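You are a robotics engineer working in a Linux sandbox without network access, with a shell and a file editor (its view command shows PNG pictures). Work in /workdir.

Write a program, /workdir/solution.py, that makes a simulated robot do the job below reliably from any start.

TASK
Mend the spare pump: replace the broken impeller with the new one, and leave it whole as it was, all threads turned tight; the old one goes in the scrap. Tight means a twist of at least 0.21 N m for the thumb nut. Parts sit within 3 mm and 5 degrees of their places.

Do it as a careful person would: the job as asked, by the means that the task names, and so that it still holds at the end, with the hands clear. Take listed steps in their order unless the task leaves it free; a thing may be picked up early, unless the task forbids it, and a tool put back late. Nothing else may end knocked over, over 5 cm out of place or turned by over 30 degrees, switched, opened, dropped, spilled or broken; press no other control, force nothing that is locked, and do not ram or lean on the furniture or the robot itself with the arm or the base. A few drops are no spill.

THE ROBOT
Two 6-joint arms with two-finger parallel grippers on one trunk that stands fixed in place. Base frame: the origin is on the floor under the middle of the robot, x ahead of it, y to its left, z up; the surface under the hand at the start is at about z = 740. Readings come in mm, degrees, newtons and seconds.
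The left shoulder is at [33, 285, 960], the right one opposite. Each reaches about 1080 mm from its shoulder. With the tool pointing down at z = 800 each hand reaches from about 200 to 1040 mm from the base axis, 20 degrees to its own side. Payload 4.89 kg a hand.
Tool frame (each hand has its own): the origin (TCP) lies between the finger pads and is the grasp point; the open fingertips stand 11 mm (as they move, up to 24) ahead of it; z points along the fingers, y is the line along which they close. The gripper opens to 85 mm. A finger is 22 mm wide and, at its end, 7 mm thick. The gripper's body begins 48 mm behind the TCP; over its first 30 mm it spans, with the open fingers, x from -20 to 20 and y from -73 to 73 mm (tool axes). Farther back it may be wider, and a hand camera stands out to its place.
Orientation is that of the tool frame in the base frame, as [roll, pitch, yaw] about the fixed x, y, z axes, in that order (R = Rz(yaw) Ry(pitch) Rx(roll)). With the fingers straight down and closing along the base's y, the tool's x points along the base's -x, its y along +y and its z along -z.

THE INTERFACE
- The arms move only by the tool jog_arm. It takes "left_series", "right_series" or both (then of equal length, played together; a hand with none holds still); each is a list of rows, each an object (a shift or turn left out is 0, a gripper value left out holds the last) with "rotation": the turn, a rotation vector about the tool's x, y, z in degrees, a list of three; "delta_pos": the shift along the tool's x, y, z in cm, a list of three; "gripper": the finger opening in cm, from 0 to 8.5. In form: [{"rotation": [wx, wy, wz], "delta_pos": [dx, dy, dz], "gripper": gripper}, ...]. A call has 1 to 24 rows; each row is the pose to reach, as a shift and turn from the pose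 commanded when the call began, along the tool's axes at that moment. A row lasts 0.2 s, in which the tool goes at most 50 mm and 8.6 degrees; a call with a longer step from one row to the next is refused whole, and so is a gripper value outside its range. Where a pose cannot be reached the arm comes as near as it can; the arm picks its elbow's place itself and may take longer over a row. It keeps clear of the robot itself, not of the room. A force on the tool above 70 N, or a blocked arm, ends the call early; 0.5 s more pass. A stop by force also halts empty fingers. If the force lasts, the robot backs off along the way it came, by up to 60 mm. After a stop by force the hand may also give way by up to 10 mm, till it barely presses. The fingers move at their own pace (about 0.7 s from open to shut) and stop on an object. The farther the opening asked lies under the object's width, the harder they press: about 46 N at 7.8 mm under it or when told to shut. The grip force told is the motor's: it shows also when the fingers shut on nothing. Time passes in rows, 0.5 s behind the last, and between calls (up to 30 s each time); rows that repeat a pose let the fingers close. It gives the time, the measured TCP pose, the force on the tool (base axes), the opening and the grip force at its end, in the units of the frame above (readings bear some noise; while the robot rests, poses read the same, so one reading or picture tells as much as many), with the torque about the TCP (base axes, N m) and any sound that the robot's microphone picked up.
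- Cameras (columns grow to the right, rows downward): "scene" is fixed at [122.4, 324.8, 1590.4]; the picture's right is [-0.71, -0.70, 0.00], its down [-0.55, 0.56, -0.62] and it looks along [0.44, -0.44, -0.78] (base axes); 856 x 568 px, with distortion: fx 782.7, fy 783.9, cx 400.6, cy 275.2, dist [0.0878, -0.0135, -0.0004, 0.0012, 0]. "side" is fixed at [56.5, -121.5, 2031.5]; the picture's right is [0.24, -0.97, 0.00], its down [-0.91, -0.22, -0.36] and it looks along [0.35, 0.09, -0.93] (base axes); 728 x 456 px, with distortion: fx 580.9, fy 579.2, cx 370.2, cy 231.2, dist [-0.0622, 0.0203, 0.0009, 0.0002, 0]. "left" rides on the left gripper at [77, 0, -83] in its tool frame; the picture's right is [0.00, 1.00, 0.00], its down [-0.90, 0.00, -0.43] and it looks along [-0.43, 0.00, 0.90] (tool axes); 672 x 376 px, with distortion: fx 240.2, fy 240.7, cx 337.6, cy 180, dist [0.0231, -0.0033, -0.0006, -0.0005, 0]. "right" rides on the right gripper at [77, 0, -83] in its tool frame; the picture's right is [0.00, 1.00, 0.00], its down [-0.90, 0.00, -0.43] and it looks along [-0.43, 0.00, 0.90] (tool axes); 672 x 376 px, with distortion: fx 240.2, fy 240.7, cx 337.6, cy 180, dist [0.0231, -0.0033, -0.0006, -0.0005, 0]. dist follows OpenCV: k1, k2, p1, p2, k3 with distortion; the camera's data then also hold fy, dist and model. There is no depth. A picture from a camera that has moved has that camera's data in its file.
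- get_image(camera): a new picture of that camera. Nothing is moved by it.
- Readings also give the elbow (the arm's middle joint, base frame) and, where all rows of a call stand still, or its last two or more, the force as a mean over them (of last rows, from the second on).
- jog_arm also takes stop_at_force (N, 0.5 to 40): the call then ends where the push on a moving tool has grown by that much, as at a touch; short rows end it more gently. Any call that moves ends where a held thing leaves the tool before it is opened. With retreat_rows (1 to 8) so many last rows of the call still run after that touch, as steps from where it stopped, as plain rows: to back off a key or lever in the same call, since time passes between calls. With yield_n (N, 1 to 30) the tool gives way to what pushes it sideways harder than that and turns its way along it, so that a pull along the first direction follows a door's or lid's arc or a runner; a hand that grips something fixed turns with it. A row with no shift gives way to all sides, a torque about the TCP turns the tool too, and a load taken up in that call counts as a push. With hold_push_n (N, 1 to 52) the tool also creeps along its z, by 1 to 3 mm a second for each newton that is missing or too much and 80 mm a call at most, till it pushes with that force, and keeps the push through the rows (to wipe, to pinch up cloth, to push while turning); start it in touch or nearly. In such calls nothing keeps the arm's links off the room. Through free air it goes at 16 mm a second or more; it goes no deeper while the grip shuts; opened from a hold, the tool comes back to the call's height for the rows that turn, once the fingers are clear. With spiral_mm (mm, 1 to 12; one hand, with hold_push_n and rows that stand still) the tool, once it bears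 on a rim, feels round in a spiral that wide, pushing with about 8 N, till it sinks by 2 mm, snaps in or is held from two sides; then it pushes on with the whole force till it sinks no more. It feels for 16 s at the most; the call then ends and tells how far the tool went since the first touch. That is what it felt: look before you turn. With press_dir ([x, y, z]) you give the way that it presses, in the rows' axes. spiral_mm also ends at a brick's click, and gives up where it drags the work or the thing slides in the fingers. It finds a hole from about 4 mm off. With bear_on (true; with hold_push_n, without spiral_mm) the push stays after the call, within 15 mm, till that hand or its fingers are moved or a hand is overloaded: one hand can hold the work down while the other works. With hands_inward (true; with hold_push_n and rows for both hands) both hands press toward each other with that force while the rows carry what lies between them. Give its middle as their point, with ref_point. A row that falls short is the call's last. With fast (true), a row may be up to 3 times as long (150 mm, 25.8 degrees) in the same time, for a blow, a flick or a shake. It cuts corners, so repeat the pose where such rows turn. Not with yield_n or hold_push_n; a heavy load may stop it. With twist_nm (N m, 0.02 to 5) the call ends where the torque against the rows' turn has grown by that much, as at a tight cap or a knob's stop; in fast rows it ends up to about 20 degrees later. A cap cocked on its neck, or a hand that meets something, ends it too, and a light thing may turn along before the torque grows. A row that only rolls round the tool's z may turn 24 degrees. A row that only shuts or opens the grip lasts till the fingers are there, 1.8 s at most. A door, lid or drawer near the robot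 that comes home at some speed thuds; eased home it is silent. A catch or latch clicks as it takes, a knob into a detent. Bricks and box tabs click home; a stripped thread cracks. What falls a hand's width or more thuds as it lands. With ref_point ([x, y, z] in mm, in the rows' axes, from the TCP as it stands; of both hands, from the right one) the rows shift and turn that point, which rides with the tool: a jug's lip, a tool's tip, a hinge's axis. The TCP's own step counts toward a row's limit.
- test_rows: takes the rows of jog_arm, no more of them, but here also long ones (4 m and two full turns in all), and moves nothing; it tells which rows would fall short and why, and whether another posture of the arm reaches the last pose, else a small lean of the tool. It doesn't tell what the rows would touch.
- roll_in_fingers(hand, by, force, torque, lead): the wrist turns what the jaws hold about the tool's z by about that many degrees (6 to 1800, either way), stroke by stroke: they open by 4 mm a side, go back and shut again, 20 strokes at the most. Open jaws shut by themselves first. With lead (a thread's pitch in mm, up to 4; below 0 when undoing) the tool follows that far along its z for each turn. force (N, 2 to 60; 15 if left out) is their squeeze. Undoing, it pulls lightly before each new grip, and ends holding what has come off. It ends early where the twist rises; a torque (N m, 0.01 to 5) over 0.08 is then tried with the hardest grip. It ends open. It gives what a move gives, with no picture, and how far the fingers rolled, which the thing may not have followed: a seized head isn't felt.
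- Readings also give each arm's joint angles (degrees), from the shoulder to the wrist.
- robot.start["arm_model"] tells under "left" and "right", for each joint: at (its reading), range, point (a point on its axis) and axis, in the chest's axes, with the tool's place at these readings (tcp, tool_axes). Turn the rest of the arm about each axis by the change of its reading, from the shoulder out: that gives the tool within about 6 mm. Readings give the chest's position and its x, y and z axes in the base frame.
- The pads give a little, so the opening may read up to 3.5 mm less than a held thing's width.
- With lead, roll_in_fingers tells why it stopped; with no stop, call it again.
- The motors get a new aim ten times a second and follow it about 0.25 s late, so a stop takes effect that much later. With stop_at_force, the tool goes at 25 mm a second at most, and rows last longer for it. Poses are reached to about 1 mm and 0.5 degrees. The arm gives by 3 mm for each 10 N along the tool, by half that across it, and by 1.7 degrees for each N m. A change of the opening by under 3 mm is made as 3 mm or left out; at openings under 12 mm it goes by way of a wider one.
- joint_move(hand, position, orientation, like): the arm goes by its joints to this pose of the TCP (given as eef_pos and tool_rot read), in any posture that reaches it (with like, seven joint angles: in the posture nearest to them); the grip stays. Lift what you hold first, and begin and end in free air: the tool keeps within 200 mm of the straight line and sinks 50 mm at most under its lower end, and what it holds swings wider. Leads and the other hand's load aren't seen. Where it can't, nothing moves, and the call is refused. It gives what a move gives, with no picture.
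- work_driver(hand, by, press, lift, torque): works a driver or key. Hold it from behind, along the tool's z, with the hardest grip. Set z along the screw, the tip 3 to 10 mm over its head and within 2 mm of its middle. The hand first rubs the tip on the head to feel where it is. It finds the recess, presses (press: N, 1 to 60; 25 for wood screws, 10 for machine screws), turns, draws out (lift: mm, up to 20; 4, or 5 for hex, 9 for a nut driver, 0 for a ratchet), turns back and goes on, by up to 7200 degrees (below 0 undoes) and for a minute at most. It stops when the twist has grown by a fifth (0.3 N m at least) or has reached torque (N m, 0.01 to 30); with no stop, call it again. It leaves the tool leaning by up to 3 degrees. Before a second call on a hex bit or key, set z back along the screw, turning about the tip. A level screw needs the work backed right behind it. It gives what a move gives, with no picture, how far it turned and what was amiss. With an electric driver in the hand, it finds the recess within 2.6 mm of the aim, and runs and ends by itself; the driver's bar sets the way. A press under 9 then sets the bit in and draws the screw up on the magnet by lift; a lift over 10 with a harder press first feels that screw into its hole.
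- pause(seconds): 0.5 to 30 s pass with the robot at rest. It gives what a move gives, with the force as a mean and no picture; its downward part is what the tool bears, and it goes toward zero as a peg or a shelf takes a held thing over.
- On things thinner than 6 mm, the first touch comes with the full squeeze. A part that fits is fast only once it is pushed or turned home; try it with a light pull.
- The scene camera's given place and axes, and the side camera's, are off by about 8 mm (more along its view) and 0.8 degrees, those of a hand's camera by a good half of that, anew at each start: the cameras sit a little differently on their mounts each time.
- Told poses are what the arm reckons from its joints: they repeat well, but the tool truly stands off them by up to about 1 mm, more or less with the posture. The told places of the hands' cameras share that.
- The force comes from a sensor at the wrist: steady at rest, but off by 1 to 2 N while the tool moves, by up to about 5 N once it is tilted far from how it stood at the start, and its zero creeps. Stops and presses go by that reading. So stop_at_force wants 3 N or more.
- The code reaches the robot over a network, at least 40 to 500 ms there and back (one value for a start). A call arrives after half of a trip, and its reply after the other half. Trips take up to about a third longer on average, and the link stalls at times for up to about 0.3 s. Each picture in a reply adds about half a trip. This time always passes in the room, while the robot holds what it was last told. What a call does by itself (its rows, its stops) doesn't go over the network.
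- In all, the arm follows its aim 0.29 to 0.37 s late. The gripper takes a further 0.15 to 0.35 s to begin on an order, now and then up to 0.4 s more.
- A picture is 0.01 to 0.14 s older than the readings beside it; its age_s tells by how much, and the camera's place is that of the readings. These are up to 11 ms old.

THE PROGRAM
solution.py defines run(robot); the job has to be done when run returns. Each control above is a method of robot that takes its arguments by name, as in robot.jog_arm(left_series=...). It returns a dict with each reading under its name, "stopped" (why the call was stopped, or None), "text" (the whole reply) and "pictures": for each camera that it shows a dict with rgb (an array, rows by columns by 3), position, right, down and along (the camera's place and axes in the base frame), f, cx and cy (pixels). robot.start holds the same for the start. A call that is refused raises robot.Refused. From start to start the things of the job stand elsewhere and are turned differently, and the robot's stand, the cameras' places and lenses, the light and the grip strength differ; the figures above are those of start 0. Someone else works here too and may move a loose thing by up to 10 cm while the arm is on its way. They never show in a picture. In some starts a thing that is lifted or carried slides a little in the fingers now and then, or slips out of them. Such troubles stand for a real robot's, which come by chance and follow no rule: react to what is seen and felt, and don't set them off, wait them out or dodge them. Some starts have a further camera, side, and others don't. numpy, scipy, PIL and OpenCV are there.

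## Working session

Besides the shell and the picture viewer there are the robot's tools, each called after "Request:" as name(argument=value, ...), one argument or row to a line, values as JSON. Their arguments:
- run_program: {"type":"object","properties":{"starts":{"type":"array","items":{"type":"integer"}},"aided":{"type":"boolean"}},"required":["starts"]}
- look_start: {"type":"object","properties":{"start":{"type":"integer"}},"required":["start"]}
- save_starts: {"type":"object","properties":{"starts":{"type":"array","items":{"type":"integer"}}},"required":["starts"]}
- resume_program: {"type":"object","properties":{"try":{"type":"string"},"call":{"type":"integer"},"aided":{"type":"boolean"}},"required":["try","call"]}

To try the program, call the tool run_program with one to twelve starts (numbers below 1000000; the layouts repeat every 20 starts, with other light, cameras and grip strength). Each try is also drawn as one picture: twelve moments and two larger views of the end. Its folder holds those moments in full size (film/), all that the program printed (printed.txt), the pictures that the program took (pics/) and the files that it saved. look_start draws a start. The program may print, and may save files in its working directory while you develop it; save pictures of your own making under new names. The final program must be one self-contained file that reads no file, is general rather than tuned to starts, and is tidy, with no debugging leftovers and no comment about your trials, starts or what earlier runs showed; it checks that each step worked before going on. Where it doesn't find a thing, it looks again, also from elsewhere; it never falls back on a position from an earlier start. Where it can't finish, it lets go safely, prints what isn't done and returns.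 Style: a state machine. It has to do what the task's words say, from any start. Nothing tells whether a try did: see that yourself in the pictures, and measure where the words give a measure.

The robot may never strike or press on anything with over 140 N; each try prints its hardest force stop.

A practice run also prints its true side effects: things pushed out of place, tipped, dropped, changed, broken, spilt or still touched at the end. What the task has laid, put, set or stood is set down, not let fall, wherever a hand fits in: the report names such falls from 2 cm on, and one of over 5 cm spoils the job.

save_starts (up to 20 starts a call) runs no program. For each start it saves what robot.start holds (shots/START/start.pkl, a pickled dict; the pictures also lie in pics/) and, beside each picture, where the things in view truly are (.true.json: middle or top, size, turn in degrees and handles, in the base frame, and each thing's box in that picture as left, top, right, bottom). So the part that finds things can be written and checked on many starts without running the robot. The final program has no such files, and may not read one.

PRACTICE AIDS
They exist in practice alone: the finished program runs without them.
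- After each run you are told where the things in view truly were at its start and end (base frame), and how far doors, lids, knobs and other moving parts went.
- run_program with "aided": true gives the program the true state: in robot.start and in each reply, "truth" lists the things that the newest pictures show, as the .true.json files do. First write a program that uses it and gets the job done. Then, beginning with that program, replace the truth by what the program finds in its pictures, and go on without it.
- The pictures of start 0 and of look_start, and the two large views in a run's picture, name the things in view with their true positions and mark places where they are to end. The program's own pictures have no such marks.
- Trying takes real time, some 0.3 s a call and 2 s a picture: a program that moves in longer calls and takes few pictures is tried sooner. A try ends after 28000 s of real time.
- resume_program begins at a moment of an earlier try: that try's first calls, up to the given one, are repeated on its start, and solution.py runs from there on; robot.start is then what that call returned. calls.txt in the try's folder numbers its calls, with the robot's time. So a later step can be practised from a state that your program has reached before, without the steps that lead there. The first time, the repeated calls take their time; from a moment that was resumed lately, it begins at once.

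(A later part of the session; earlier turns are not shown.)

```bash
cd /workdir; sed -n 1,320p src/60*
```

```text
# ---------------------------------------------------------------- the job

class Mender:
    """The state machine. Each state is a method that returns the next one.

    A job takes one part to one goal: the table, the scrap, its seat in the pump, or tight."""

    def __init__(self, robot):
        self.robot = robot
        self.left, self.right = Hand(robot, 'left'), Hand(robot, 'right')
        self.hand = self.left
        self.mount = np.eye(4)              # the left camera's pose against its told one
        self.pump = self.table = self.tray = None
        self.parts, self.jobs, self.blocked = [], [], []
        self.part = self.goal = None
        self.grip = self.way = None         # how the part is to be taken, and the hand's pose in its frame
        self.hold = None                    # the held part's pose in the hand's frame
        self.effort = 0
        self.random = np.random.default_rng(0)

    def run(self):
        state = self.find_pump
        while state:
            try:
                state = state() if self.effort <= PATIENCE else self.give_up()
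            except Trouble as trouble:
                print(f'Setback: {trouble}.')
                self.effort += 1
                state = self.recover

    # ------------------------------------------------------------ seeing

    def look(self):
        picture = self.robot.get_image(camera='left')['pictures']['left']
        return View(picture, self.left.pose, self.left.opening, self.mount)

    def look_from(self, x, y, height, yaw=0.0, pitch=0.0):
        """A picture from this place, counted from the pump's foot."""
        place = self.pump[:3, 3] + [np.clip(x, -150, 170), np.clip(y, -320, 320), height]
        with suppress(OutOfReach):
            self.travel(frame(place, spin(z=yaw) @ spin(y=-pitch)))
        return self.look()

    def map_table(self):
        views = [self.look_from(-70, -20, 340), self.look_from(-70, 170, 340)]
        self.table = TableMap(views, self.pump, self.table and self.table.colour)

    def in_tray(self, pose):
        return np.abs((inv(self.tray.pose) @ pose)[:2, 3]).max() < 50

    def ground(self, part, pose):
        """The height of the table or of the tray's floor under the part."""
        return self.pump[2, 3] + (TRAY_FLOOR if part is not self.tray and self.in_tray(pose) else 0)

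    def masked(self, view, height):
        """The view without what the pump may hide of a thing that lies at this height."""
        return view.without([body for body in pump_bodies(self.pump) if body[:, 2].max() > height + 15 and
                             height < self.pump[2, 3] + 100])

    def could_be(self, part, view, pose):
        """Whether the thing at this pose is in view, has the part's colour and is not its twin."""
        if any(other is not part and other.kind is part.kind and other.where != 'hand'
               and norm(other.pose[:3, 3] - pose[:3, 3]) < 12 for other in self.parts):
            return False
        colours = view.colours(carry(pose, part.kind.core))
        if len(colours) < 4 or Match(view, part.kind.shape, pose, 2).share < 0.4:
            return False
        tint = self.table.tint(colours)
        return np.all(tint > part.colour[0]) and np.all(tint < part.colour[1])

    def sightings(self, part, view, centre, reach, level):
        """The poses at which the view may show the part lying on this level, each with its quality."""
        kind, height = part.kind, self.pump[2, 3] + level
        view, found = self.masked(view.by_redness() if kind is TRAY else view, height), []
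        for tilt in kind.tilts:
            leeway = (4, 4, 4 if level else 1, 4, 4, 6) if level or tilt else (4, 4, 0.5, 0, 0, 6)
            for guess in scan(view, kind.shape, kind.rests([*centre, height], tilt), reach, 3):
                pose, quality = refine([view], kind.shape, guess, leeway)
                if quality > 0.42 and self.could_be(part, view, pose):
                    found.append((pose, quality))
        return found

    def examine(self, part, view, pose):
        """Takes two more pictures of a doubtful sighting, and fits its pose to all three."""
        kind, (x, y) = part.kind, pose[:2, 3] - self.pump[:2, 3]
        views = [view] + [self.look_from(x + 60, y + side, 250) for side in (75, -75)]
        views = [self.masked(view, kind.lowest(pose)) for view in views]
        views = [view for view in views if Match(view, kind.shape, pose, 2).share > 0.4]
        if len(views) < 2:
            return pose, 0.0
        pose, quality = triangulate(views, kind.shape, pose)
        return pose, quality * (kind.lowest(pose) > self.pump[2, 3] - 5)

    def search(self, part):
        """Looks for a thing, first where it was and then all round the pump and on it."""
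        kind, last = part.kind, part.pose[:2, 3] - self.pump[:2, 3]
        places = sorted(box((-140, 0, 130), (-200, 0, 190), (0,))[:, :2], key=lambda place: norm(place - last))
        fits = []
        for place in [last] + places:
            view, centre = self.look_from(place[0] + 40, place[1], 250), self.pump[:2, 3] + place
            found = self.sightings(part, view, centre, 140, 0)
            if part.where == 'lost' and kind is not TRAY and norm(place) < 160:
                found += [fit for level in (62, 124, 146, 166)
                          for fit in self.sightings(part, view, self.pump[:2, 3], 85, level)]
            found.sort(key=lambda fit: -fit[1])
            tried = []
            for pose, quality in found:
                if any(fit[1] > SURE for fit in fits) or len(tried) == 3:
                    break
                plain = tilt_of(pose) < 0.1 and (kind is TRAY or quality > 0.7)
                if all(apart(pose, other) > 10 or pose[:3, 2] @ other[:3, 2] < 0.8 for other in tried):
                    tried.append(pose)
                    fits.append((pose, quality) if plain else self.examine(part, view, pose))
            if any(fit[1] > SURE for fit in fits):
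                break
        pose, quality = max(fits, key=lambda fit: fit[1], default=(None, 0))
        if quality < 0.45:
            part.where = 'lost'
            raise Trouble(f'the {part.name} is not to be seen')
        self.settle(part, pose)

    def settle(self, part, pose):
        """Notes where a part was seen. It is stood straight if it nearly is, and keeps its turn if it can."""
        kind, ground, part.where = part.kind, self.ground(part, pose), 'loose'
        yaw = yaw_of(part.pose) + (wrap(yaw_of(pose) - yaw_of(part.pose), kind.period) if kind.period else 0)
        if abs(kind.lowest(pose) - ground) < 6:
            pose = raised(pose, ground - kind.lowest(pose))
        if tilt_of(pose) < 8 and abs(pose[2, 3] - ground) < 8:
            pose = upright([*pose[:2, 3], ground], yaw)
        elif (part.seat is not None and tilt_of(pose) < 5 and apart(pose, part.seat) < 3
              and abs(wrap(yaw - yaw_of(part.seat), 180)) < (4 if kind.period else 180)):
            pose, part.where = raised(part.seat, max(pose[2, 3] - part.seat[2, 3], 0)), 'seat'
        elif not kind.period:
            pose = frame(pose[:3, 3], spin(z=np.degrees(np.arctan2(pose[1, 2], pose[0, 2]))) @ spin(y=tilt_of(pose)))
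        part.pose = pose

    def confirm(self):
        """Checks from close by that the part lies where it is thought to, and measures its pose more finely."""
        part, view = self.part, self.look()
        leeway = (3, 3, 0.3, 0, 0, 4 * bool(part.kind.period)) if tilt_of(part.pose) < 1 else (0.6, 0.6, 0.6, 2, 2, 3)
        pose, quality = max((refine([view], part.kind.shape, part.pose, leeway, (reach, 4, 3, 2, 1.5))
                             for reach in (3, 6, 10)), key=lambda fit: fit[1])
        if quality < 0.4:
            raise Trouble(f'the {part.name} is not where it was')
        part.pose = pose

    def gauge(self):
        """Measures how the part lies in the left hand's fingers. True if it was seen there."""
        kind, view = self.part.kind, self.look()
        leeway = (3, 1, 3, 1, 3, 6 if kind.period else 0)
        best = refine([view], kind.shape, self.hold, leeway, held=True)
        for step in [(x, 0, z, 0, pitch, yaw) for x, z in ((0, 0), (0, -4), (3, 0), (-3, 0)) for pitch in (0, 9, -9)
                     for yaw in ((0, 8, -8) if kind.period else (0,))][1:]:
            other = refine([view], kind.shape, nudged(self.hold, np.array(step, float)), leeway, held=True)
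            if other[1] > best[1] + 0.03:
                best = other
        if best[1] < 0.35:
            return False
        self.hold = best[0]
        return True

    def height_off_seat(self, part):
        """How far above its seat the part is seen to lie, or None if it is not seen there."""
        view = self.look()
        fits = [refine([view], part.kind.shape, raised(part.seat, z), (1, 1, 4, 0, 0, 1 if part.kind.period else 0))
                for z in np.arange(0, part.kind.entry + 2, 4)]
        pose, quality = max(fits, key=lambda fit: fit[1])
        return pose[2, 3] - part.seat[2, 3] if quality > 0.35 and apart(pose, part.seat) < 3 else None

    # ------------------------------------------------------------ planning and moving

    def obstacles(self):
        things = [self.tray] + [part for part in self.parts if part is not self.part]
        return pump_columns(self.pump) + [column for thing in things for column in columns_of(thing.kind, thing.pose)]

    def merit(self, pose, opening, columns):
        """How well the hand can get to this pose: it wants room, to point down and to have its camera near."""
        room = self.table.hand_room(pose, opening, columns, np.outer([0, 36], pose[:3, 2])).min()
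        merit = min(room, 18) + 2 * min(room - 3, 0) - 0.04 * abs(yaw_of(pose)) - 0.2 * tilt_of(pose)
        return merit - 200 * (not self.hand.can_turn_to(pose)) + self.random.uniform(0, max(self.effort - 3, 0))

    def reachable(self, pose):
        """Whether the arm can travel to this pose, and draw back from it."""
        hand, level, hover = self.hand, self.safe_height(pose), backed(pose, 38)
        return hand.can_follow([raised(hand.aim, max(level - hand.aim[2, 3], 0)), raised(hover, level - hover[2, 3]),
                                hover, pose, raised(pose, level - pose[2, 3])])

    def plan_grasp(self):
        """Chooses how to take the part as it lies: along its axis if that goes, else leaning or by its foot."""
        part, kind, columns, plans = self.part, self.part.kind, self.obstacles(), []
        for grip, leans in ((kind.grip, (0, 14, -14, 28, -28, 42, -42)), (kind.back_grip, range(-80, -200, -10))):
            for yaw, lean in ((yaw, lean) for yaw in grip.yaws for lean in leans):
                way = grip.pose(yaw, lean)
                pose = part.pose @ way
                if tilt_of(pose) > 43 or abs(pose[2, 1]) > (0.45 if lean in (0, -180) else 0.15):
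                    continue
                half = grip.width / 2 + 5
                tips = carry(pose, box((-11, 11), (-half, half), (-finger_reach(grip.width),)))
                short = max(self.ground(part, part.pose) + 1.5 - tips[:, 2].min(), 0) / pose[2, 2]
                cost = 3 * short + (30 if grip is kind.back_grip else 16 + 0.1 * abs(lean) if lean else 0)
                cost += 0.1 * abs(wrap(yaw - grip.yaws[0], 180)) if kind.period else 0
                way = backed(way, min(short, 4))
                plans.append((self.merit(part.pose @ way, grip.opening, columns) - cost, grip, way))
        for _, self.grip, self.way in sorted(plans, key=lambda plan: -plan[0])[:25]:
            if self.reachable(part.pose @ self.way):
                return
        raise Trouble(f'the {part.name} cannot be taken as it lies')

    def choose_spot(self):
        """A free spot for the part that leaves room for the larger ones still to be laid out."""
        waiting = [self.part] + [part for part, goal in self.jobs[1:] if goal == 'table']
        columns, table, yaw = self.obstacles() + self.blocked, self.table, yaw_of(self.pump)
        places = table.places[::2, ::2][table.room[::2, ::2] > 20]
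        places = places[(norm(places[:, :2], axis=1) > 265) & (norm(places - self.pump[:3, 3], axis=1) < 300)]
        offset = places - self.pump[:3, 3]
        for part in sorted(waiting, key=lambda part: -part.kind.radius):
            kind, circles = part.kind, np.array(part.kind.columns, float)
            centres = places[:, None] + carry(upright([0, 0, 0], yaw), circles[:, :3])
            radii = np.maximum(circles[:, 3], 28 if kind is NUT else 0)
            free = (table.at(table.room, centres) - radii).min(-1)
            free = np.minimum(free, gaps(centres, radii, [(x, y, 2000, radius) for x, y, _, radius in columns]))
            room = table.hand_room(upright([0, 0, 0], yaw) @ kind.grip.pose(), kind.grip.opening, columns, places)
            merit = np.minimum(free, 28) + np.minimum(room, 18)
            merit += (0.35 if kind is NUT else 0.04) * np.minimum(table.at(table.inland, places), 100)
            merit -= 0.04 * norm(offset, axis=1) + 0.25 * np.maximum(offset[:, 0] - 30, 0)
            merit -= 0.15 * np.maximum(-offset[:, 1] - 110, 0)
            usable = (free > 2) & (room > 4)
            if usable.any():
                spot = upright(places[usable][merit[usable].argmax()], yaw)
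                if part is self.part:
                    return spot
                columns = columns + columns_of(kind, spot)
        raise Trouble(f'there is no room for the {self.part.name}')

    def carried(self):
        """The held part's pose."""
        return self.hand.pose @ self.hold

    def level_hold(self):
        """The hold, without a tilt so small that it is likely an error of measure."""
        return self.hold if tilt_of(self.hold) > 3.5 else upright(self.hold[:3, 3], yaw_of(self.hold))

    def safe_height(self, goal):
        """The height at which the hand and its load pass over the pump on their way to this pose."""
        drop = 30 if self.hold is None else max(pose[2, 3] - self.part.kind.lowest(pose @ self.hold)
                                                for pose in (self.hand.aim, goal))
        return self.pump[2, 3] + PUMP.height + 15 + max(drop, 30)

    def rise(self, level):
        if self.hand.aim[2, 3] < level - 2:
            self.hand.go(raised(self.hand.aim, level - self.hand.aim[2, 3]), 45 if self.hold is None else 22)

    def travel(self, goal, opening=None):
        """Goes up, across and, ready to stop at a touch, down to a pose."""
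        hand, step, level = self.hand, 45 if self.hold is None else 22, self.safe_height(goal)
        if apart(hand.aim, goal) > 10 or abs(wrap(yaw_of(goal) - hand.yaw)) > 15 or hand.aim[:3, 2] @ goal[:3, 2] < 0.98:
            self.rise(level)
            if goal[2, 3] < level:
                hand.go(raised(goal, level - goal[2, 3]), step, opening)
        guard = {'stop_at_force': 8} if goal[2, 3] < min(level, hand.aim[2, 3]) - 1 else {}
        hand.go(goal, step, opening, **guard)

    def let_go(self):
        self.hold = None
        self.hand.release()
        with suppress(OutOfReach):
            self.hand.go(backed(self.hand.aim, 32), 11)

    def work_with(self, hand):
        self.hand = hand
        (self.right if hand is self.left else self.left).park()

    # ------------------------------------------------------------ states: getting ready

    def find_pump(self):
        self.work_with(self.left)
        for x, y in ((470, 20), (470, 220), (670, 20), (380, -150), (670, 220)):
            self.hand.go(upright([x + 10 * self.effort, y, TABLE + 420]), opening=85)
            pose, quality = spot_pump(self.look(), (x, y), 170, np.arange(0, 180, 5))
            if quality > 0.45:
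                self.pump = upright([*pose[:2, 3], TABLE], wrap(yaw_of(pose), 180))
                return self.calibrate
        raise Trouble('the pump is not to be seen')

    def calibrate(self):
        """Finds the pump's pose and the camera's seat on the hand together, from views all round the pump."""
        views, poses, self.mount = [], [], np.eye(4)
        for place in ((0, 0, 330, 0), (-60, 0, 240, 0, 25), (0, 0, 245, 85), (0, 0, 245, -160), (0, 0, 245, -80),
                      (0, 0, 245, 0)):
            view = self.look_from(*place)
            pose, quality = spot_pump(view, self.pump[:2, 3], 30, yaw_of(self.pump) + np.array([0, 3, -3]))
            if quality > 0.4:
                views.append(view)
                poses.append(pose)
        if len(views) < 4:
            raise Trouble('the pump was not seen well enough')
        self.mount, self.pump = bundle(views, poses, self.pump)
        if np.median([Match(view, PUMP.shape, self.pump, 2).quality() for view in views]) < 0.4:
            raise Trouble('the views of the pump disagree')
        return self.survey

    def survey(self):
        """Finds the new impeller and the scrap tray, and lists the jobs."""
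        def seated(name, kind, colour, y=0.0):
            seat = self.pump @ frame([0, y, kind.seat])
            return Part(name, kind, colour, seat, seat)
        nuts = [seated('left thumb nut', NUT, BRASS, STUD), seated('right thumb nut', NUT, BRASS, -STUD)]
        stack = nuts + [seated('strainer', STRAINER, BLACK), seated('cover', COVER, GREY)]
        old = seated('broken impeller', IMPELLER, BROWN)
        new = Part('new impeller', IMPELLER, WHITE, upright(self.pump[:3, 3] + [0, 170, 0]), old.seat, 'loose')
        self.tray = Part('scrap tray', TRAY, RED, upright(self.pump[:3, 3] + [0, -170, 0]), None, 'loose')
        self.parts = stack + [old, new]
        self.map_table()
        self.search(new)
        self.search(self.tray)
        self.jobs = [(part, 'table') for part in stack] + [(old, 'scrap'), (new, 'seat')]
        self.jobs += [(part, 'seat') for part in stack[::-1]] + [(nut, 'tight') for nut in nuts[::-1]] + [(old, 'scrap')]
        return self.next_job
```

```bash
cd /workdir; sed -n 320,620p src/60*
```

```text
        return self.next_job

    def next_job(self):
        if not self.jobs:
            return self.finish
        self.part, self.goal = self.jobs[0]
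        self.effort = 0
        if self.goal == 'tight':
            return self.tighten
        return self.approach if self.part.where == 'seat' else self.locate

    def job_done(self):
        print(f'{self.part.name}: {self.goal}')
        self.jobs.pop(0)
        return self.next_job

    # ------------------------------------------------------------ states: taking a part

    def locate(self):
        """Finds the part, which may already be at its goal."""
        part = self.part
        self.effort += 1
        self.work_with(self.left)
        if self.goal == 'scrap':
            self.search(self.tray)
        self.search(part)
        if part.kind.lowest(part.pose) < self.pump[2, 3] + 12:
            if self.goal == 'scrap' and self.in_tray(part.pose):
                return self.job_done
            if self.goal == 'table' and apart(part.pose, self.choose_spot()) < 25:
                return self.job_done
        return self.approach

    def approach(self):
        """Makes sure of a place to put the part, and hovers over it."""
        part = self.part
        if part.where == 'seat':
            self.grip, self.way = part.kind.grip, part.kind.grip.pose()
        else:
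            self.plan_grasp()
        if self.goal == 'table' or tilt_of(self.way) > 10:
            self.map_table()
            self.choose_spot()
        self.travel(backed(part.pose @ self.way, 36), self.grip.opening)
        if part.where != 'seat':
            self.confirm()
        return self.grasp

    def grasp(self):
        hand, part = self.hand, self.part
        pose = part.pose @ self.way
        hand.go(backed(pose, 30), 10)
        if hand.feel(pose, 4, 5) and (inv(pose) @ hand.pose)[2, 3] > 2:
            raise Trouble(f'the fingers met something over the {part.name}')
        if part.where == 'seat' and part.kind is NUT:
            return self.unscrew
        if not hand.take(self.grip.width):
            raise Trouble(f'the fingers did not close on the {part.name}')
        self.hold = inv(hand.pose) @ part.pose
        return self.lift

    def stroke(self):
        """The wrist's yaws at the ends of a stroke on the nut."""
        low, high = self.hand.yaw_range(self.part.seat[:3, 3])
        return max(low, -165), min(high, 115)

    def unscrew(self):
        """Turns the nut stroke by stroke, until a light pull shows that it is off its thread."""
        hand, part, grip = self.hand, self.part, self.grip
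        low, high = self.stroke()
        for _ in range(16):
            hand.roll(low, grip.opening)
            slack = hand.force[2]
            hand.roll(high, grip.width - 8, rise=PULL, rest=3)
            if abs(hand.opening - grip.width) > 3:
                raise Trouble(f'the fingers did not close on the {part.name}')
            if hand.force[2] > slack - 5:
                hand.held_width, self.hold = hand.opening, inv(self.way)
                return self.lift
            hand.move(raised(hand.aim, (high - low) / 360 * PITCH - PULL))
        raise Trouble(f'the {part.name} does not come off')

    def lift(self):
        """Draws the part straight up. Only an impeller on its shaft needs force for that."""
        hand, part, start = self.hand, self.part, self.hand.aim
        guard = {} if part.where == 'seat' and part.kind is IMPELLER else {'stop_at_force': 10}
        part.where = 'hand'
        if not hand.move(raised(start, part.kind.entry + 6), 3, rest=1, **guard):
            hand.feel(start, 3, 15)
            self.let_go()
            raise Trouble(f'the {part.name} is stuck')
        if self.grip is part.kind.back_grip:
            return self.hand_over
        if self.goal == 'table' or tilt_of(self.way) > 10:
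            return self.lay_down
        return self.scrap if self.goal == 'scrap' else self.fit

    def hand_over(self):
        """Holds a toppled part level for the right hand, which takes it by its top and can stand it up."""
        left, right, part, grip = self.left, self.right, self.part, self.part.kind.grip
        meeting = upright([450, -130, self.pump[2, 3] + 370], -25)
        self.travel(meeting)
        slant = np.degrees(np.arctan2(self.hold[0, 2], self.hold[2, 2])) % 360
        left.go(meeting @ frame(turn=spin(y=90 - slant)))
        self.gauge()
        pose = min((self.carried() @ grip.pose(yaw) for yaw in grip.yaws), key=lambda pose: pose[2, 0])
        right.go(backed(pose, 130), opening=grip.opening)
        right.go(backed(pose, 45), 20)
        if right.feel(pose, 3, 4) and (inv(pose) @ right.pose)[2, 3] > 3 or not right.take(grip.width):
            raise Trouble(f'the right hand did not get the {part.name}')
        self.hold = inv(right.pose) @ self.carried()
        left.release()
        self.work_with(right)
        right.go(upright(right.aim[:3, 3]))
        return self.lay_down

    # ------------------------------------------------------------ states: putting a part away

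    def set_down(self, spot):
        """Stands the held part on this spot, which counts as blocked if that fails."""
        hand, part, columns = self.hand, self.part, self.obstacles()
        yaws = range(-180, 180, 15)
        if part.kind.period:
            yaw = yaw_of(self.carried())
            yaws = yaw + wrap(yaw_of(spot) - yaw, 180) + np.array([0, 180])
        self.blocked.append((*spot[:3, 3], 15))
        poses = [upright(spot[:3, 3], yaw) @ inv(self.level_hold()) for yaw in yaws]
        poses.sort(key=lambda pose: -self.merit(pose, part.kind.grip.opening, columns))
        pose = next(filter(self.reachable, poses), None)
        if pose is None or self.table.hand_room(pose, part.kind.grip.opening, columns)[0] < -3:
            raise Trouble(f'the hand cannot get to the place for the {part.name}')
        spot = pose @ self.level_hold()
        self.travel(raised(pose, 45))
        if hand is self.left:
            self.gauge()
        pose = spot @ inv(self.level_hold())
        hand.go(raised(pose, 45))
        if hand.feel(raised(pose, 9), 5, 4) or not hand.feel(raised(pose, -10), 1.2, 3):
            raise Trouble(f'the {part.name} cannot be stood here')
        self.blocked.pop()
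        part.pose, part.where = upright([*self.carried()[:2, 3], spot[2, 3]], yaw_of(spot)), 'loose'
        self.let_go()

    def lay_down(self):
        self.set_down(self.choose_spot())
        if self.goal != 'table' or self.hand is self.right:
            return self.locate
        self.confirm()
        return self.job_done

    def scrap(self):
        self.search(self.tray)
        self.set_down(raised(self.tray.pose, TRAY_FLOOR))
        return self.locate

    # ------------------------------------------------------------ states: putting a part into the pump

    def seat_pose(self):
        """The hand's pose with the held part in its seat."""
        part, hold = self.part, self.level_hold()
        if not part.kind.period:
            return upright(part.seat[:3, 3], yaw_of(hold)) @ inv(hold)
        pose = part.seat @ inv(hold)
        return pose if self.hand.can_turn_to(pose) else part.seat @ upright([0, 0, 0], 180) @ inv(hold)

    def fit(self):
        """Puts the part on its studs or shaft; where it catches, it is measured anew and tried a little aside."""
        hand, part, kind = self.hand, self.part, self.part.kind
        self.travel(raised(self.seat_pose(), kind.entry + 16))
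        for x, y in ((0, 0), (0, 0), (0.9, 0), (-0.9, 0), (0, 0.9), (0, -0.9), (1.8, 0), (-1.8, 0)):
            if not self.gauge():
                raise Trouble(f'the {part.name} is not seen in the fingers')
            pose = nudged(self.seat_pose(), np.array([x, y, 0, 0, 0, 0]))
            hand.go(raised(pose, kind.entry + 5), 8)
            if self.enter(pose):
                part.pose, part.where = raised(part.seat, self.carried()[2, 3] - part.seat[2, 3]), 'seat'
                if kind is NUT:
                    return self.screw_on
                self.let_go()
                return self.press_home if kind is IMPELLER else self.check_seat
            hand.go(raised(hand.aim, pose[2, 3] + kind.entry + 16 - hand.aim[2, 3]), 6)
        raise Trouble(f'the {part.name} does not go in')

    def enter(self, pose):
        """Lowers the part toward this pose of the hand. True if it went on."""
        hand, kind = self.hand, self.part.kind

        def height():
            return self.carried()[2, 3] - self.part.seat[2, 3]
        if kind is IMPELLER:
            if hand.feel(raised(pose, kind.entry - 5), 1.2, 5) and height() > kind.entry - 3.5:
                return False
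            hand.feel(raised(pose, -2), 3, 12)
            return height() < kind.entry - 3.5
        hand.feel(raised(pose, -4), 1.2, 4)
        return height() < (kind.entry - 1.2 if kind is NUT else 2)

    def press_home(self):
        """Pushes the impeller down its shaft with the shut fingertips."""
        hand, part = self.hand, self.part
        top = upright(part.seat[:3, 3] + [0, 0, IMPELLER.height + finger_reach(0)], hand.yaw)
        self.travel(raised(top, IMPELLER.entry + 8))
        hand.set_fingers(0)
        if not hand.feel(raised(top, -5), 2.5, 4):
            raise Trouble(f'the {part.name} is not on its shaft')
        hand.move(hand.aim, rest=11, hold_push_n=48)
        height = hand.pose[2, 3] - top[2, 3]
        hand.go(raised(hand.aim, 25), 8)
        if abs(height) > 2.5:
            raise Trouble(f'the {part.name} does not go home')
        return self.check_seat

    def screw_on(self):
        """Takes the nut anew along its stud for each stroke, and turns it down until it meets the strainer."""
        hand, part, grip = self.hand, self.part, NUT.grip
        low, high = self.stroke()
        self.hold = None
        for _ in range(14):
            hand.set_fingers(grip.opening)
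            hand.go(upright(carry(part.pose, grip.pose()[:3, 3]), hand.yaw), 5)
            hand.roll(high)
            if not hand.roll(low, grip.width - 8, press=1.2, twist_nm=0.12):
                self.let_go()
                return self.check_seat
            if abs(hand.opening - grip.width) > 3:
                break
            part.pose = raised(part.seat, max(part.pose[2, 3] - part.seat[2, 3] - (high - low) / 360 * PITCH, 0))
        raise Trouble(f'the {part.name} does not turn home')

    def check_seat(self):
        part = self.part
        self.travel(upright(part.seat[:3, 3] + [0, 0, part.kind.grip_height + 50], yaw_of(self.pump)), 85)
        height = self.height_off_seat(part)
        if height is None or height > 2:
            raise Trouble(f'the {part.name} is not in its seat')
        part.pose = part.seat
        return self.job_done

    def tighten(self):
        """Turns the nut on in small steps, until the wrist has borne the twist for three of them."""
        hand, part, grip = self.hand, self.part, NUT.grip
        pose = upright(carry(part.seat, grip.pose()[:3, 3]), 60)
        self.travel(raised(pose, 30), grip.opening)
        hand.feel(pose, 4, 5)
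        slack, twists = hand.twist, [0.0] * 3
        if not hand.take(grip.width):
            raise Trouble(f'the fingers did not close on the {part.name}')
        while np.mean(twists[-3:]) < TWIST:
            if hand.yaw < self.stroke()[0] + 5:
                raise Trouble(f'the {part.name} is not tight yet')
            hand.roll(hand.yaw - 4, rest=2)
            twists.append(hand.twist - slack)
        self.let_go()
        return self.job_done

    # ------------------------------------------------------------ states: setbacks and the end

    def recover(self):
        """Lays down what is still held, or else gets the hand clear and looks for the part anew."""
        hand, part = self.hand, self.part
        self.work_with(hand)
        if self.hold is not None:
            if hand.held_width:
                return self.lay_down
            part.pose = upright([*self.carried()[:2, 3], self.pump[2, 3]], yaw_of(self.carried()))
        self.let_go()
        if not self.jobs:
            return self.finish if part else self.find_pump
        if self.goal == 'tight':
            return self.tighten
        part.where = 'lost'
        return self.locate

    def finish(self):
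        view = self.look_from(-20, 0, 300)
        pose, quality = refine([view], PUMP.shape, self.pump, (2, 2, 2, 0, 0, 2))
        if quality > 0.4 and norm(pose[:3, 3] - self.pump[:3, 3]) < 3:
            print('The pump is mended, and the broken impeller is in the scrap.')
        else:
            print('Every step was done, but the pump does not look whole.')

    def give_up(self):
        """Puts down what is held, gets the hands clear and tells what is left to do."""
        with suppress(Trouble):
            self.work_with(self.hand)
            if self.hand.held_width and self.hold is not None:
                with suppress(Trouble):
                    self.set_down(self.choose_spot())
            if self.hand.held_width and self.hold is not None:
                self.hand.feel(raised(self.hand.aim, self.pump[2, 3] - self.part.kind.lowest(self.carried()) - 5), 5)
        with suppress(Trouble):
            self.let_go()
            self.hand.park()
        print('Not done:', '; '.join(f'{part.name} to {goal}' for part, goal in self.jobs) or 'the whole repair')


def run(robot):
    Mender(robot).run()
```

```bash
cd /workdir; cat dev/spy.py dev/chaos1.py dev/off.py dev/t14.py dev/rep.py; ls runs | tail -20; ls runs/021_start5; ls shots | head -30
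```

```text
# ================= development harness (not part of the final program) =================
import pickle, traceback, builtins, inspect, time as _time
_LOG = open('dev.txt', 'w')
def note(*a):
    builtins.print(*a, file=_LOG, flush=True)
def print(*a):
    builtins.print(*a)
    if a[0].startswith('Setback'): M = Dev.me; note('!! SETBACK', M.robot.n, M.robot.time, M.state, M.part and M.part.name, *a, [(t['name'], t['centre'], t['yaw'], t['tilt']) for t in M.robot.truth])
def r1(a, n=1): return np.round(np.asarray(a, float), n).tolist()
def show(T): return f'{r1(T[:3, 3])} yaw {yaw_of(T):.1f} tilt {tilt_of(T):.1f}'
def mid(kind, T): return f'c{r1(carry(T, [0, 0, kind.height / 2]))} yaw {yaw_of(T):.1f} tilt {tilt_of(T):.1f}'
_NAMES = ('nut', 'impeller', 'cover', 'strainer', 'tray')
CHAOS = None
RNG = np.random.default_rng(0)
class Spy:
    def __init__(s, robot):
        s._r = robot; s.start = robot.start; s.Refused = robot.Refused; s.n = 0; s.truth = []; s.time = 0; s.m = None; s.see(robot.start)
    def near(s, kind, p):
        c = [t for t in s.truth if kind in t['name'] and 'centre' in t]
        return min(c, key=lambda t: norm(np.array(t['centre']) - p)) if c else None
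    def see(s, r):
        if 'truth' in r: s.truth = [t for t in r['truth'] if any(n in t['name'] for n in _NAMES) and 'centre' in t]
        if 'left_eef_pos' not in r: return
        s.time = r['time']
        if r['stopped'] and 'changed by' not in r['stopped'] and 'torque grew' not in r['stopped']: note('   ##', s.n, r['time'], r['stopped'], r['left_eef_pos'])
        for line in r['text'].splitlines():
            if 'out of reach' in line: note('   ##', s.n, line[:170], r['left_joint angles'], r['right_joint angles'])
        if r.get('heard'): note('   ## heard', s.n, r['time'], r['heard'])
    def __getattr__(s, name):
        def f(**kw):
            if name == 'jog_arm' and CHAOS and 'left_series' in kw and s.m.hold is not None and s.m.hand is s.m.left and len(kw) == 1 and CHAOS(s.m, kw['left_series']):
                rows = kw['left_series']; k = int(RNG.integers(1, len(rows) + 1)); rows = [dict(x) for x in rows[:k]]
                for x in rows[-2:]: x['gripper'] = min(s.m.left.opening + 25, 85) / 10
                s._r.jog_arm(left_series=rows); r = dict(s._r.jog_arm(left_series=[{'gripper': 0}])); s.n += 2
                r['stopped'] = 'CHAOS held thing left the tool'; s.see(r); return r
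            r = getattr(s._r, name)(**kw); s.n += 1; s.see(r)
            if name == 'jog_arm' and s.m is not None:
                h = 'left' if 'left_series' in kw else 'right'
                t = s.near('nut' if s.m.part is None else s.m.key(s.m.part), np.array(r[h + '_eef_pos']))
                note('      .', s.n, r['time'], h[0], r[h + '_eef_pos'], 'yaw %.1f' % (wrap(r[h + '_tool_rot'][2] - 180)), 'F', r[h + '_wrist_force'], 'T', r[h + '_torque'][2], 'w', r[h + '_grip_width'], 'g', r[h + '_finger_force'], 'STOP' if r['stopped'] else '', t and (t['centre'], t['yaw'], t['tilt']))
            return r
        return f
class Dev(Mender):
    def __init__(s, robot):
        super().__init__(robot); robot.m = Dev.me = s; s.shots = []; s.state = ''; s.q = 0
    def key(s, part): return {'left thumb nut': 'nut', 'right thumb nut': 'nut'}.get(part.name, part.name)
    def true(s, part, p):
        t = s.robot.near(s.key(part), p)
        return t and (t['centre'], t['yaw'], t['tilt'])
    def look(s):
        v = super().look()
        s.shots.append(dict(n=s.robot.n, state=s.state, by=[f.function for f in inspect.stack()[1:6]], part=s.part and s.part.name, hand=s.left.pose, opening=s.left.opening, mount=s.mount, truth=s.robot.truth, pump=s.pump, hold=s.hold, pose=s.part and s.part.pose, table=s.table and s.table.colour, parts={p.name: (p.pose, p.where) for p in s.parts + [s.tray] if p}))
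        pickle.dump(s.shots, open('shots.pkl', 'wb'))
        return v
    def could_be(s, part, view, pose):
        ok = super().could_be(part, view, pose); c = view.colours(carry(pose, part.kind.core)); m = Match(view, part.kind.shape, pose, 2)
        note('      . cand', len(s.shots) - 1, part.name, ok, 'q %.2f share %.2f' % (m.quality(), m.share), mid(part.kind, pose), len(c) > 3 and r1(s.table.tint(c), 2))
        return ok
    def sightings(s, part, view, centre, reach, level):
        t = _time.process_time(); f = sorted(super().sightings(part, view, centre, reach, level), key=lambda f: -f[1])
        if f: note('   sight', len(s.shots) - 1, part.name, 'level', level, '%.1fs' % (_time.process_time() - t), r1([q for p, q in f[:4]], 2), mid(part.kind, f[0][0]))
        return f
    def examine(s, part, view, pose):
        p, q = super().examine(part, view, pose); note('   examine', len(s.shots) - 1, '%.2f' % q, mid(part.kind, p), 'true', s.true(part, p[:3, 3])); return p, q
    def settle(s, part, pose):
        super().settle(part, pose); note('   found', part.name, part.where, mid(part.kind, part.pose), 'true', s.true(part, pose[:3, 3]))
    def confirm(s):
        b = s.part.pose; super().confirm(); p = s.part.pose
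        note('   confirm', len(s.shots) - 1, mid(s.part.kind, p), 'shift', r1(p[:3, 3] - b[:3, 3]), 'true', s.true(s.part, p[:3, 3]))
    def plan_grasp(s):
        n = s.robot.n; super().plan_grasp(); p = s.part.pose @ s.way
        note('   plan', s.robot.n - n, 'back' if s.grip is s.part.kind.back_grip else 'top', 'lean %.0f' % tilt_of(s.way), show(p), 'room', r1(s.table.hand_room(p, s.grip.opening, s.obstacles())))
    def choose_spot(s):
        p = super().choose_spot(); note('   spot', r1(p[:2, 3] - s.pump[:2, 3])); return p
    def gauge(s):
        ok = super().gauge(); c = s.carried()
        note('   gauge', len(s.shots) - 1, ok, s.part.name, show(s.hold), 'w', s.hand.opening, '=>', mid(s.part.kind, c), 'true', s.true(s.part, c[:3, 3]))
        return ok
    def height_off_seat(s, part):
        h = super().height_off_seat(part); note('   off seat', len(s.shots) - 1, h and round(h, 1), s.true(part, part.seat[:3, 3])); return h
    def enter(s, pose):
        ok = super().enter(pose); note('   enter', s.part.name, ok, 'rel seat', r1(s.carried()[:3, 3] - s.part.seat[:3, 3])); return ok
    def run(s):
        for name in STATES:
            def wrapped(name=name, f=getattr(s, name)):
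                s.state = name; note(f'{s.robot.n} {s.robot.time} {name} {s.part and s.part.name}')
                out = f()
                if name == 'calibrate': note('   pump', show(s.pump), 'mount', r1(s.mount[:3, 3]), np.round(Rotation.from_matrix(s.mount[:3, :3]).as_rotvec(degrees=True), 2), 'true', s.robot.near('cover', s.pump[:3, 3]))
                return out
            setattr(s, name, wrapped)
        super().run()
STATES = 'find_pump calibrate survey locate approach grasp unscrew lift hand_over lay_down scrap fit press_home check_seat screw_on tighten recover give_up finish'.split()
def run(robot):
    global RNG
    RNG = np.random.default_rng(int(abs(sum(robot.start['left_eef_pos'])) * 10))
    try: Dev(Spy(robot)).run()
    except Exception:
        note(traceback.format_exc()); builtins.print(traceback.format_exc()[-600:])
_drops = {}
def CHAOS(m, rows):
    key = (m.part.name, m.goal)
    if m.state == 'fit' and apart(m.left.aim, m.pump) > 110 and m.left.aim[2, 3] < 900 and _drops.get(key, 0) < (3 if m.part.kind is NUT else 1) and len(rows) > 4:
        _drops[key] = _drops.get(key, 0) + 1; m.effort = 0
        return True
from vt import *
class FakeRobot:
    start = pickle.load(open('/workdir/shots/0/start.pkl', 'rb')); Refused = KeyError
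    def test_rows(s, **k): return {"text": ""}
def mender(S):
    m = Mender(FakeRobot()); idx = [s['i'] for s in S if 'map_table' in s['by']]
    m.pump = S[idx[0]]['pump']; m.mount = S[idx[0]]['mount']
    m.map_table = lambda: setattr(m, 'table', TableMap([view_of(S[i]) for i in idx[:2]], m.pump)); m.search = lambda p: None
    m.survey(); m.idx = idx
    return m
def truth(s, name): return [t for t in s['truth'] if name in t['name']]
from off import *
ims=[]
for run,lo,hi in (('021_start5',49,53),('021_start8',0,0),('021_start10',0,0)):
    S=shots(run); L=open(f'/workdir/runs/{run}/dev.txt').read().splitlines()
    if not hi: hi=[int(l.split()[1]) for l in L if l.startswith('   examine') and 20<float(l.split('tilt')[1].split()[0])<40][0]+1; lo=hi-3
    for i in range(lo,min(hi,lo+3)):
        s=S[i]; v=view_of(s); T=[t for t in truth(S[hi-1],'nut') if t['centre'][2]<800]
        t=min(T,key=lambda t:norm(np.array(t['centre'][:2])-S[hi-1]['hand'][:2,3]+[60,-75]))
        p,q=refine([v],NUT.shape,upright([*t['centre'][:2],s['pump'][2,3]]),(4,4,.5,0,0,0))
        ims.append(draw(v,[(NUT.shape,p)],zoom=10,size=280,half=22,label=f'{run[-2:]} {i} %.2f'%q))
sheet(ims,5)
import sys, re, glob
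# condensed story of the troubles of a batch
sh = lambda x: re.sub(r'\.0\b', '', x.strip()).replace(', ', ',')
for d in sorted(glob.glob(f'/workdir/runs/{sys.argv[1]}_start*'), key=lambda d: int(d.split('start')[-1])):
    if len(sys.argv) > 2 and d.split('start')[-1] not in sys.argv[2:]: continue
    L = open(d + '/dev.txt').read().splitlines(); P = open(d + '/printed.txt').read().strip().splitlines(); out = []; ex = 0
    for i, l in enumerate(L):
        if l.startswith('!!'): out.append(sh(l).split(' [(')[0].replace('!! SETBACK', '!!').replace('Setback: ', ':').replace('thumb ', '')[:110])
        if l.startswith('   examine'): ex += 1; q = l.split()[2]
        if l.startswith('   found') and ex and not ('broken' in l and ex == 1): out.append(f'   x{ex} {q} ' + re.sub(r' yaw \S+', '', sh(l)[sh(l).index(' c['):]))
        if l.startswith('   found'): ex = 0
        if l.startswith('   plan') and 'top lean 0' not in l: out.append('   ' + re.sub(r' \[\S+\] yaw', ' yaw', sh(l)))
        if 'hand_over' in l and l[0].isdigit(): out.append('   ' + l)
        if 'enter' in l and 'False' in l: out.append('   ' + sh(l))
        if 'Traceback' in l: out += L[i:][-4:]
    print('==', d.split('/')[-1], P[-1][:60]); print('\n'.join(out)) if out else 0
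018_start14
018_start16
018_start17
018_start18
018_start3
018_start4
018_start5
018_start6
018_start7
018_start8
019_start1
019_start14
019_start18
019_start5
020_start5
021_start10
021_start12
021_start5
021_start8
022_start12
calls.txt
dev.txt
film.png
printed.txt
shots.pkl
solution.py
0
1
10
11
12
13
14
15
16
17
18
19
2
3
4
5
6
7
8
9
```

```bash
cd /workdir; python3 dev/rep.py 021; cat dev/vt.py; cat dev/d.sh; nproc; free -g
```

```text
== 021_start5 Not done: right thumb nut to seat; left thumb nut to seat; r
!! 191 389.5 fit new impeller :the part left the fingers.
!! 233 468.2 fit cover :the part left the fingers.
!! 271 539.8 fit strainer :the part left the fingers.
   x1 0.71  c[310.1,-104.4,758.5] tilt 27 true ([308,-110,757],-124,0)
!! 307 605.8 grasp right nut :the hand cannot reach its goal.
   x4 0.63  c[312.3,-105.2,758] tilt 37.6 true ([308,-110,757],-124,0)
   plan 15 top lean 28 yaw 38.5 tilt 9.6 room [-1]
   x8 0.64  c[357,155.8,752.1] tilt 76.2 true ([359,156,752],-107,75)
   plan 1 top lean 42 yaw 28.1 tilt 34.2 room [24.5]
!! 426 749.3 lay_down right nut :the part left the fingers.
   x10 0.29  c[307.1,-189.5,756.9] tilt 0 true ([308,-190,757],-126,0)
!! 494 866.4 fit right nut :the part left the fingers.
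!! 509 893.9 fit right nut :the part left the fingers.
   x1 0.72  c[338.8,-213.8,751.9] tilt 74.8 true ([340,-215,752],130,75)
   plan 1 back lean 80 yaw -96 tilt 5.2 room [1.3]
   530 926.4 hand_over right thumb nut
!! 537 938.2 hand_over right nut :the hand cannot reach its goal.
!! 541 941.7 recover right nut :the hand cannot reach its goal.
!! 545 945.1 recover right nut :the hand cannot reach its goal.
!! 549 948.6 recover right nut :the hand cannot reach its goal.
!! 553 952.1 recover right nut :the hand cannot reach its goal.
!! 557 955.6 recover right nut :the hand cannot reach its goal.
!! 561 959 recover right nut :the hand cannot reach its goal.
!! 565 962.5 recover right nut :the hand cannot reach its goal.
!! 569 966 recover right nut :the hand cannot reach its goal.
!! 573 969.4 recover right nut :the hand cannot reach its goal.
!! 577 972.9 recover right nut :the hand cannot reach its goal.
!! 581 976.4 recover right nut :the hand cannot reach its goal.
!! 585 979.9 recover right nut :the hand cannot reach its goal.
== 021_start8 The pump is mended, and the broken impeller is in the scrap.
!! 197 436.4 fit new impeller :the part left the fingers.
!! 240 523.5 fit cover :the part left the fingers.
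!! 278 600 fit strainer :the part left the fingers.
!! 292 635.3 fit strainer :the part left the fingers.
!! 328 714.6 fit right nut :the part left the fingers.
   x1 0.66  c[422.7,110.1,759.1] tilt 37.7 true ([417,110,757],-126,0)
!! 340 735.2 approach right nut :the right nut is not where it was.
   x1 0.68  c[360.9,17.6,753.2] tilt 75.6 true ([360,18,752],140,75)
   plan 1 top lean 42 yaw 64.1 tilt 33.6 room [30.6]
!! 384 824.2 fit right nut :the part left the fingers.
!! 399 860.5 fit right nut :the part left the fingers.
!! 466 1020.9 fit left nut :the part left the fingers.
!! 481 1049.2 fit left nut :the part left the fingers.
!! 496 1078.3 fit left nut :the part left the fingers.
== 021_start10 The pump is mended, and the broken impeller is in the scrap.
!! 185 424.1 approach new impeller :the new impeller is not where it was.
!! 200 454.7 fit new impeller :the part left the fingers.
!! 243 544.9 fit cover :the part left the fingers.
!! 281 625 fit strainer :the part left the fingers.
!! 317 705.8 fit right nut :the part left the fingers.
!! 331 733.9 fit right nut :the part left the fingers.
   x1 0.69  c[359.2,-105.5,759.5] tilt 24.1 true ([358,-110,757],-125,0)
!! 350 768.3 fit right nut :the part left the fingers.
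   x1 0.66  c[374,-22,752.9] tilt 75 true ([374,-23,752],96,75)
   plan 1 top lean 42 yaw 10.2 tilt 33 room [27.4]
   x1 0.69  c[405.5,150.9,757.9] tilt 0 true ([406,153,757],105,0)
   x3 0.49  c[348.6,-187.1,757.9] tilt 0 true ([349,-188,757],-127,0)
!! 465 1013.4 fit left nut :the part left the fingers.
!! 480 1043.9 fit left nut :the part left the fingers.
!! 494 1072.6 fit left nut :the part left the fingers.
== 021_start12 Not done: left thumb nut to seat; right thumb nut to tight; 
!! 66 143.2 lay_down left nut :the part left the fingers.
!! 151 331 lay_down strainer :the part left the fingers.
!! 237 494.6 fit new impeller :the part left the fingers.
!! 280 579.5 fit cover :the part left the fingers.
!! 317 653 fit strainer :the part left the fingers.
!! 326 670.7 approach strainer :the strainer is not where it was.
!! 362 740 fit right nut :the part left the fingers.
!! 377 767.7 fit right nut :the part left the fingers.
!! 392 795.7 fit right nut :the part left the fingers.
   x1 0.63  c[315.5,237,752] tilt 73.8 true ([316,238,752],20,75)
   plan 1 top lean 42 yaw -25.1 tilt 31.8 room [34.8]
!! 435 874.9 fit right nut :the part left the fingers.
!! 502 1032.3 fit left nut :the part left the fingers. []
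   x1 0.74  c[501.8,159.2,757.5] tilt 178.2 true None
   plan 1 back lean 170 yaw -87.6 tilt 11.8 room [5.8]
   522 1064.3 hand_over left thumb nut
!! 523 1066.2 hand_over left nut :the part left the fingers.
   x1 0.71  c[502.9,159.1,757.4] tilt 178.5 true ([503,159,757],85,180)
   plan 1 back lean 170 yaw -85.7 tilt 11.5 room [4.9]
   544 1109.7 hand_over left thumb nut
!! 580 1197.5 fit left nut :the part left the fingers.
   x1 0.65  c[357.5,119.8,752] tilt 74.5 true ([358,120,752],-13,75)
   plan 1 back lean 90 yaw 34.2 tilt 15.5 room [19.7]
   601 1236.2 hand_over left thumb nut
!! 608 1249.3 hand_over left nut :the hand cannot reach its goal.
!! 612 1253.2 recover left nut :the hand cannot reach its goal.
!! 616 1257.1 recover left nut :the hand cannot reach its goal.
!! 620 1261.3 recover left nut :the hand cannot reach its goal.
!! 624 1265.1 recover left nut :the hand cannot reach its goal.
!! 628 1269 recover left nut :the hand cannot reach its goal.
!! 632 1272.9 recover left nut :the hand cannot reach its goal.
!! 636 1276.8 recover left nut :the hand cannot reach its goal.
!! 640 1280.6 recover left nut :the hand cannot reach its goal.
!! 644 1284.5 recover left nut :the hand cannot reach its goal.
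!! 648 1288.4 recover left nut :the hand cannot reach its goal.
!! 652 1292.2 recover left nut :the hand cannot reach its goal.
!! 656 1296.1 recover left nut :the hand cannot reach its goal.
import sys, json, pickle, glob, time, os
sys.path.insert(0, '/workdir/dev')
from PIL import Image
from cam import load
for f in sorted(glob.glob('/workdir/src/*.py')): exec(compile(open(f).read(), f, 'exec'))
_cache = {}
def shots(run):
    if run not in _cache:
        S = pickle.load(open(f'/workdir/runs/{run}/shots.pkl', 'rb'))
        files = sorted([f for f in glob.glob(f'/workdir/runs/{run}/pics/*_left.png')], key=lambda f: int(os.path.basename(f).split('_')[0]))[1:]
        for i, (s, f) in enumerate(zip(S, files)): s['file'] = f; s['i'] = i; s['run'] = run
        _cache[run] = [s for s in S if 'file' in s]
    return _cache[run]
def view_of(s, mount=None):
    return View(load(s['file']), s['hand'], s['opening'], s['mount'] if mount is None else mount)
def r1(a, n=1): return np.round(np.asarray(a, float), n).tolist()
def show(T): return f'{r1(T[:3, 3])} yaw {yaw_of(T):.1f} tilt {tilt_of(T):.1f}'
def draw(view, items, zoom=3, half=None, size=None, label='', gain=True):
    im = view.rgb.copy()
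    if gain: im = 255 * (im / 255) ** 0.7
    im = cv2.resize(im.clip(0, 255).astype(np.uint8), None, fx=zoom, fy=zoom, interpolation=cv2.INTER_CUBIC)
    cs, _ = cv2.findContours(cv2.resize((view.clear < .5).astype(np.uint8), None, fx=zoom, fy=zoom, interpolation=cv2.INTER_NEAREST), cv2.RETR_LIST, cv2.CHAIN_APPROX_NONE)
    cv2.drawContours(im, cs, -1, (255, 0, 255), 1)
    mid = None
    for shape, pose in items:
        m = Match(view, shape, pose, 2)
        if not len(m.points): continue
        px = view.project(carry(pose, m.points))
        if mid is None: mid = (px.max(0) + px.min(0)) / 2; ext = (px.max(0) - px.min(0)).max() / 2
        for p, w, o in zip(px, m.weight, m.offset):
            q = w * np.exp(-.5 * (o / .9) ** 2)
            cv2.circle(im, tuple(np.round((p + .5) * zoom - .5).astype(int)), 1, (0, 255, 0) if q > .5 else (255, 0, 0), -1)
    if size:
        if mid is None: mid, ext = np.array([336, 188]), 150
        h = int((half or ext + 12) * zoom); im = cv2.getRectSubPix(im, (2 * h, 2 * h), tuple(float(a) for a in mid * zoom)); im = cv2.resize(im, (size, size), interpolation=cv2.INTER_AREA if 2 * h > size else cv2.INTER_CUBIC)
    cv2.putText(im, label, (3, 13), 0, .45, (255, 255, 0), 1)
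    return im
def sheet(ims, cols, out='/workdir/v/a.png'):
    while len(ims) % cols: ims.append(np.zeros_like(ims[0]))
    Image.fromarray(np.vstack([np.hstack(ims[i:i + cols]) for i in range(0, len(ims), cols)])).save(out)
NOM = np.array([[6e-4, -.9029, -.4298, 76.1], [1, 1.4e-3, -1.5e-3, .1], [1.9e-3, -.4298, .9029, -82.2], [0, 0, 0, 1]])
def old_view(path, opening, mount=np.eye(4)):
    c = load(path)
    told = frame(c['position'], np.array([c['right'], c['down'], c['along']]).T)
    return View(c, told @ inv(NOM) @ frame(turn=np.diag([-1., 1, -1])), opening, mount)
#!/bin/bash
# d.sh run [from] [to] [v]
f=/workdir/runs/$1/dev.txt
awk -v a=${2:-0} -v b=${3:-9999} -v v=${4:-0} '{ if ($1 ~ /^[0-9]+$/) n=$1; else if ($1=="." ) n=$2; if (n>=a && n<=b && (v || $1!=".")) print }' $f | sed -e 's/\.0\([],]\)/\1/g' -e 's/, /,/g' -e 's/^ *//' | cut -c1-${W:-190}
2
               total        used        free      shared  buff/cache   available
Mem:               3           0           3           0           0           3
Swap:              0           0           0
```

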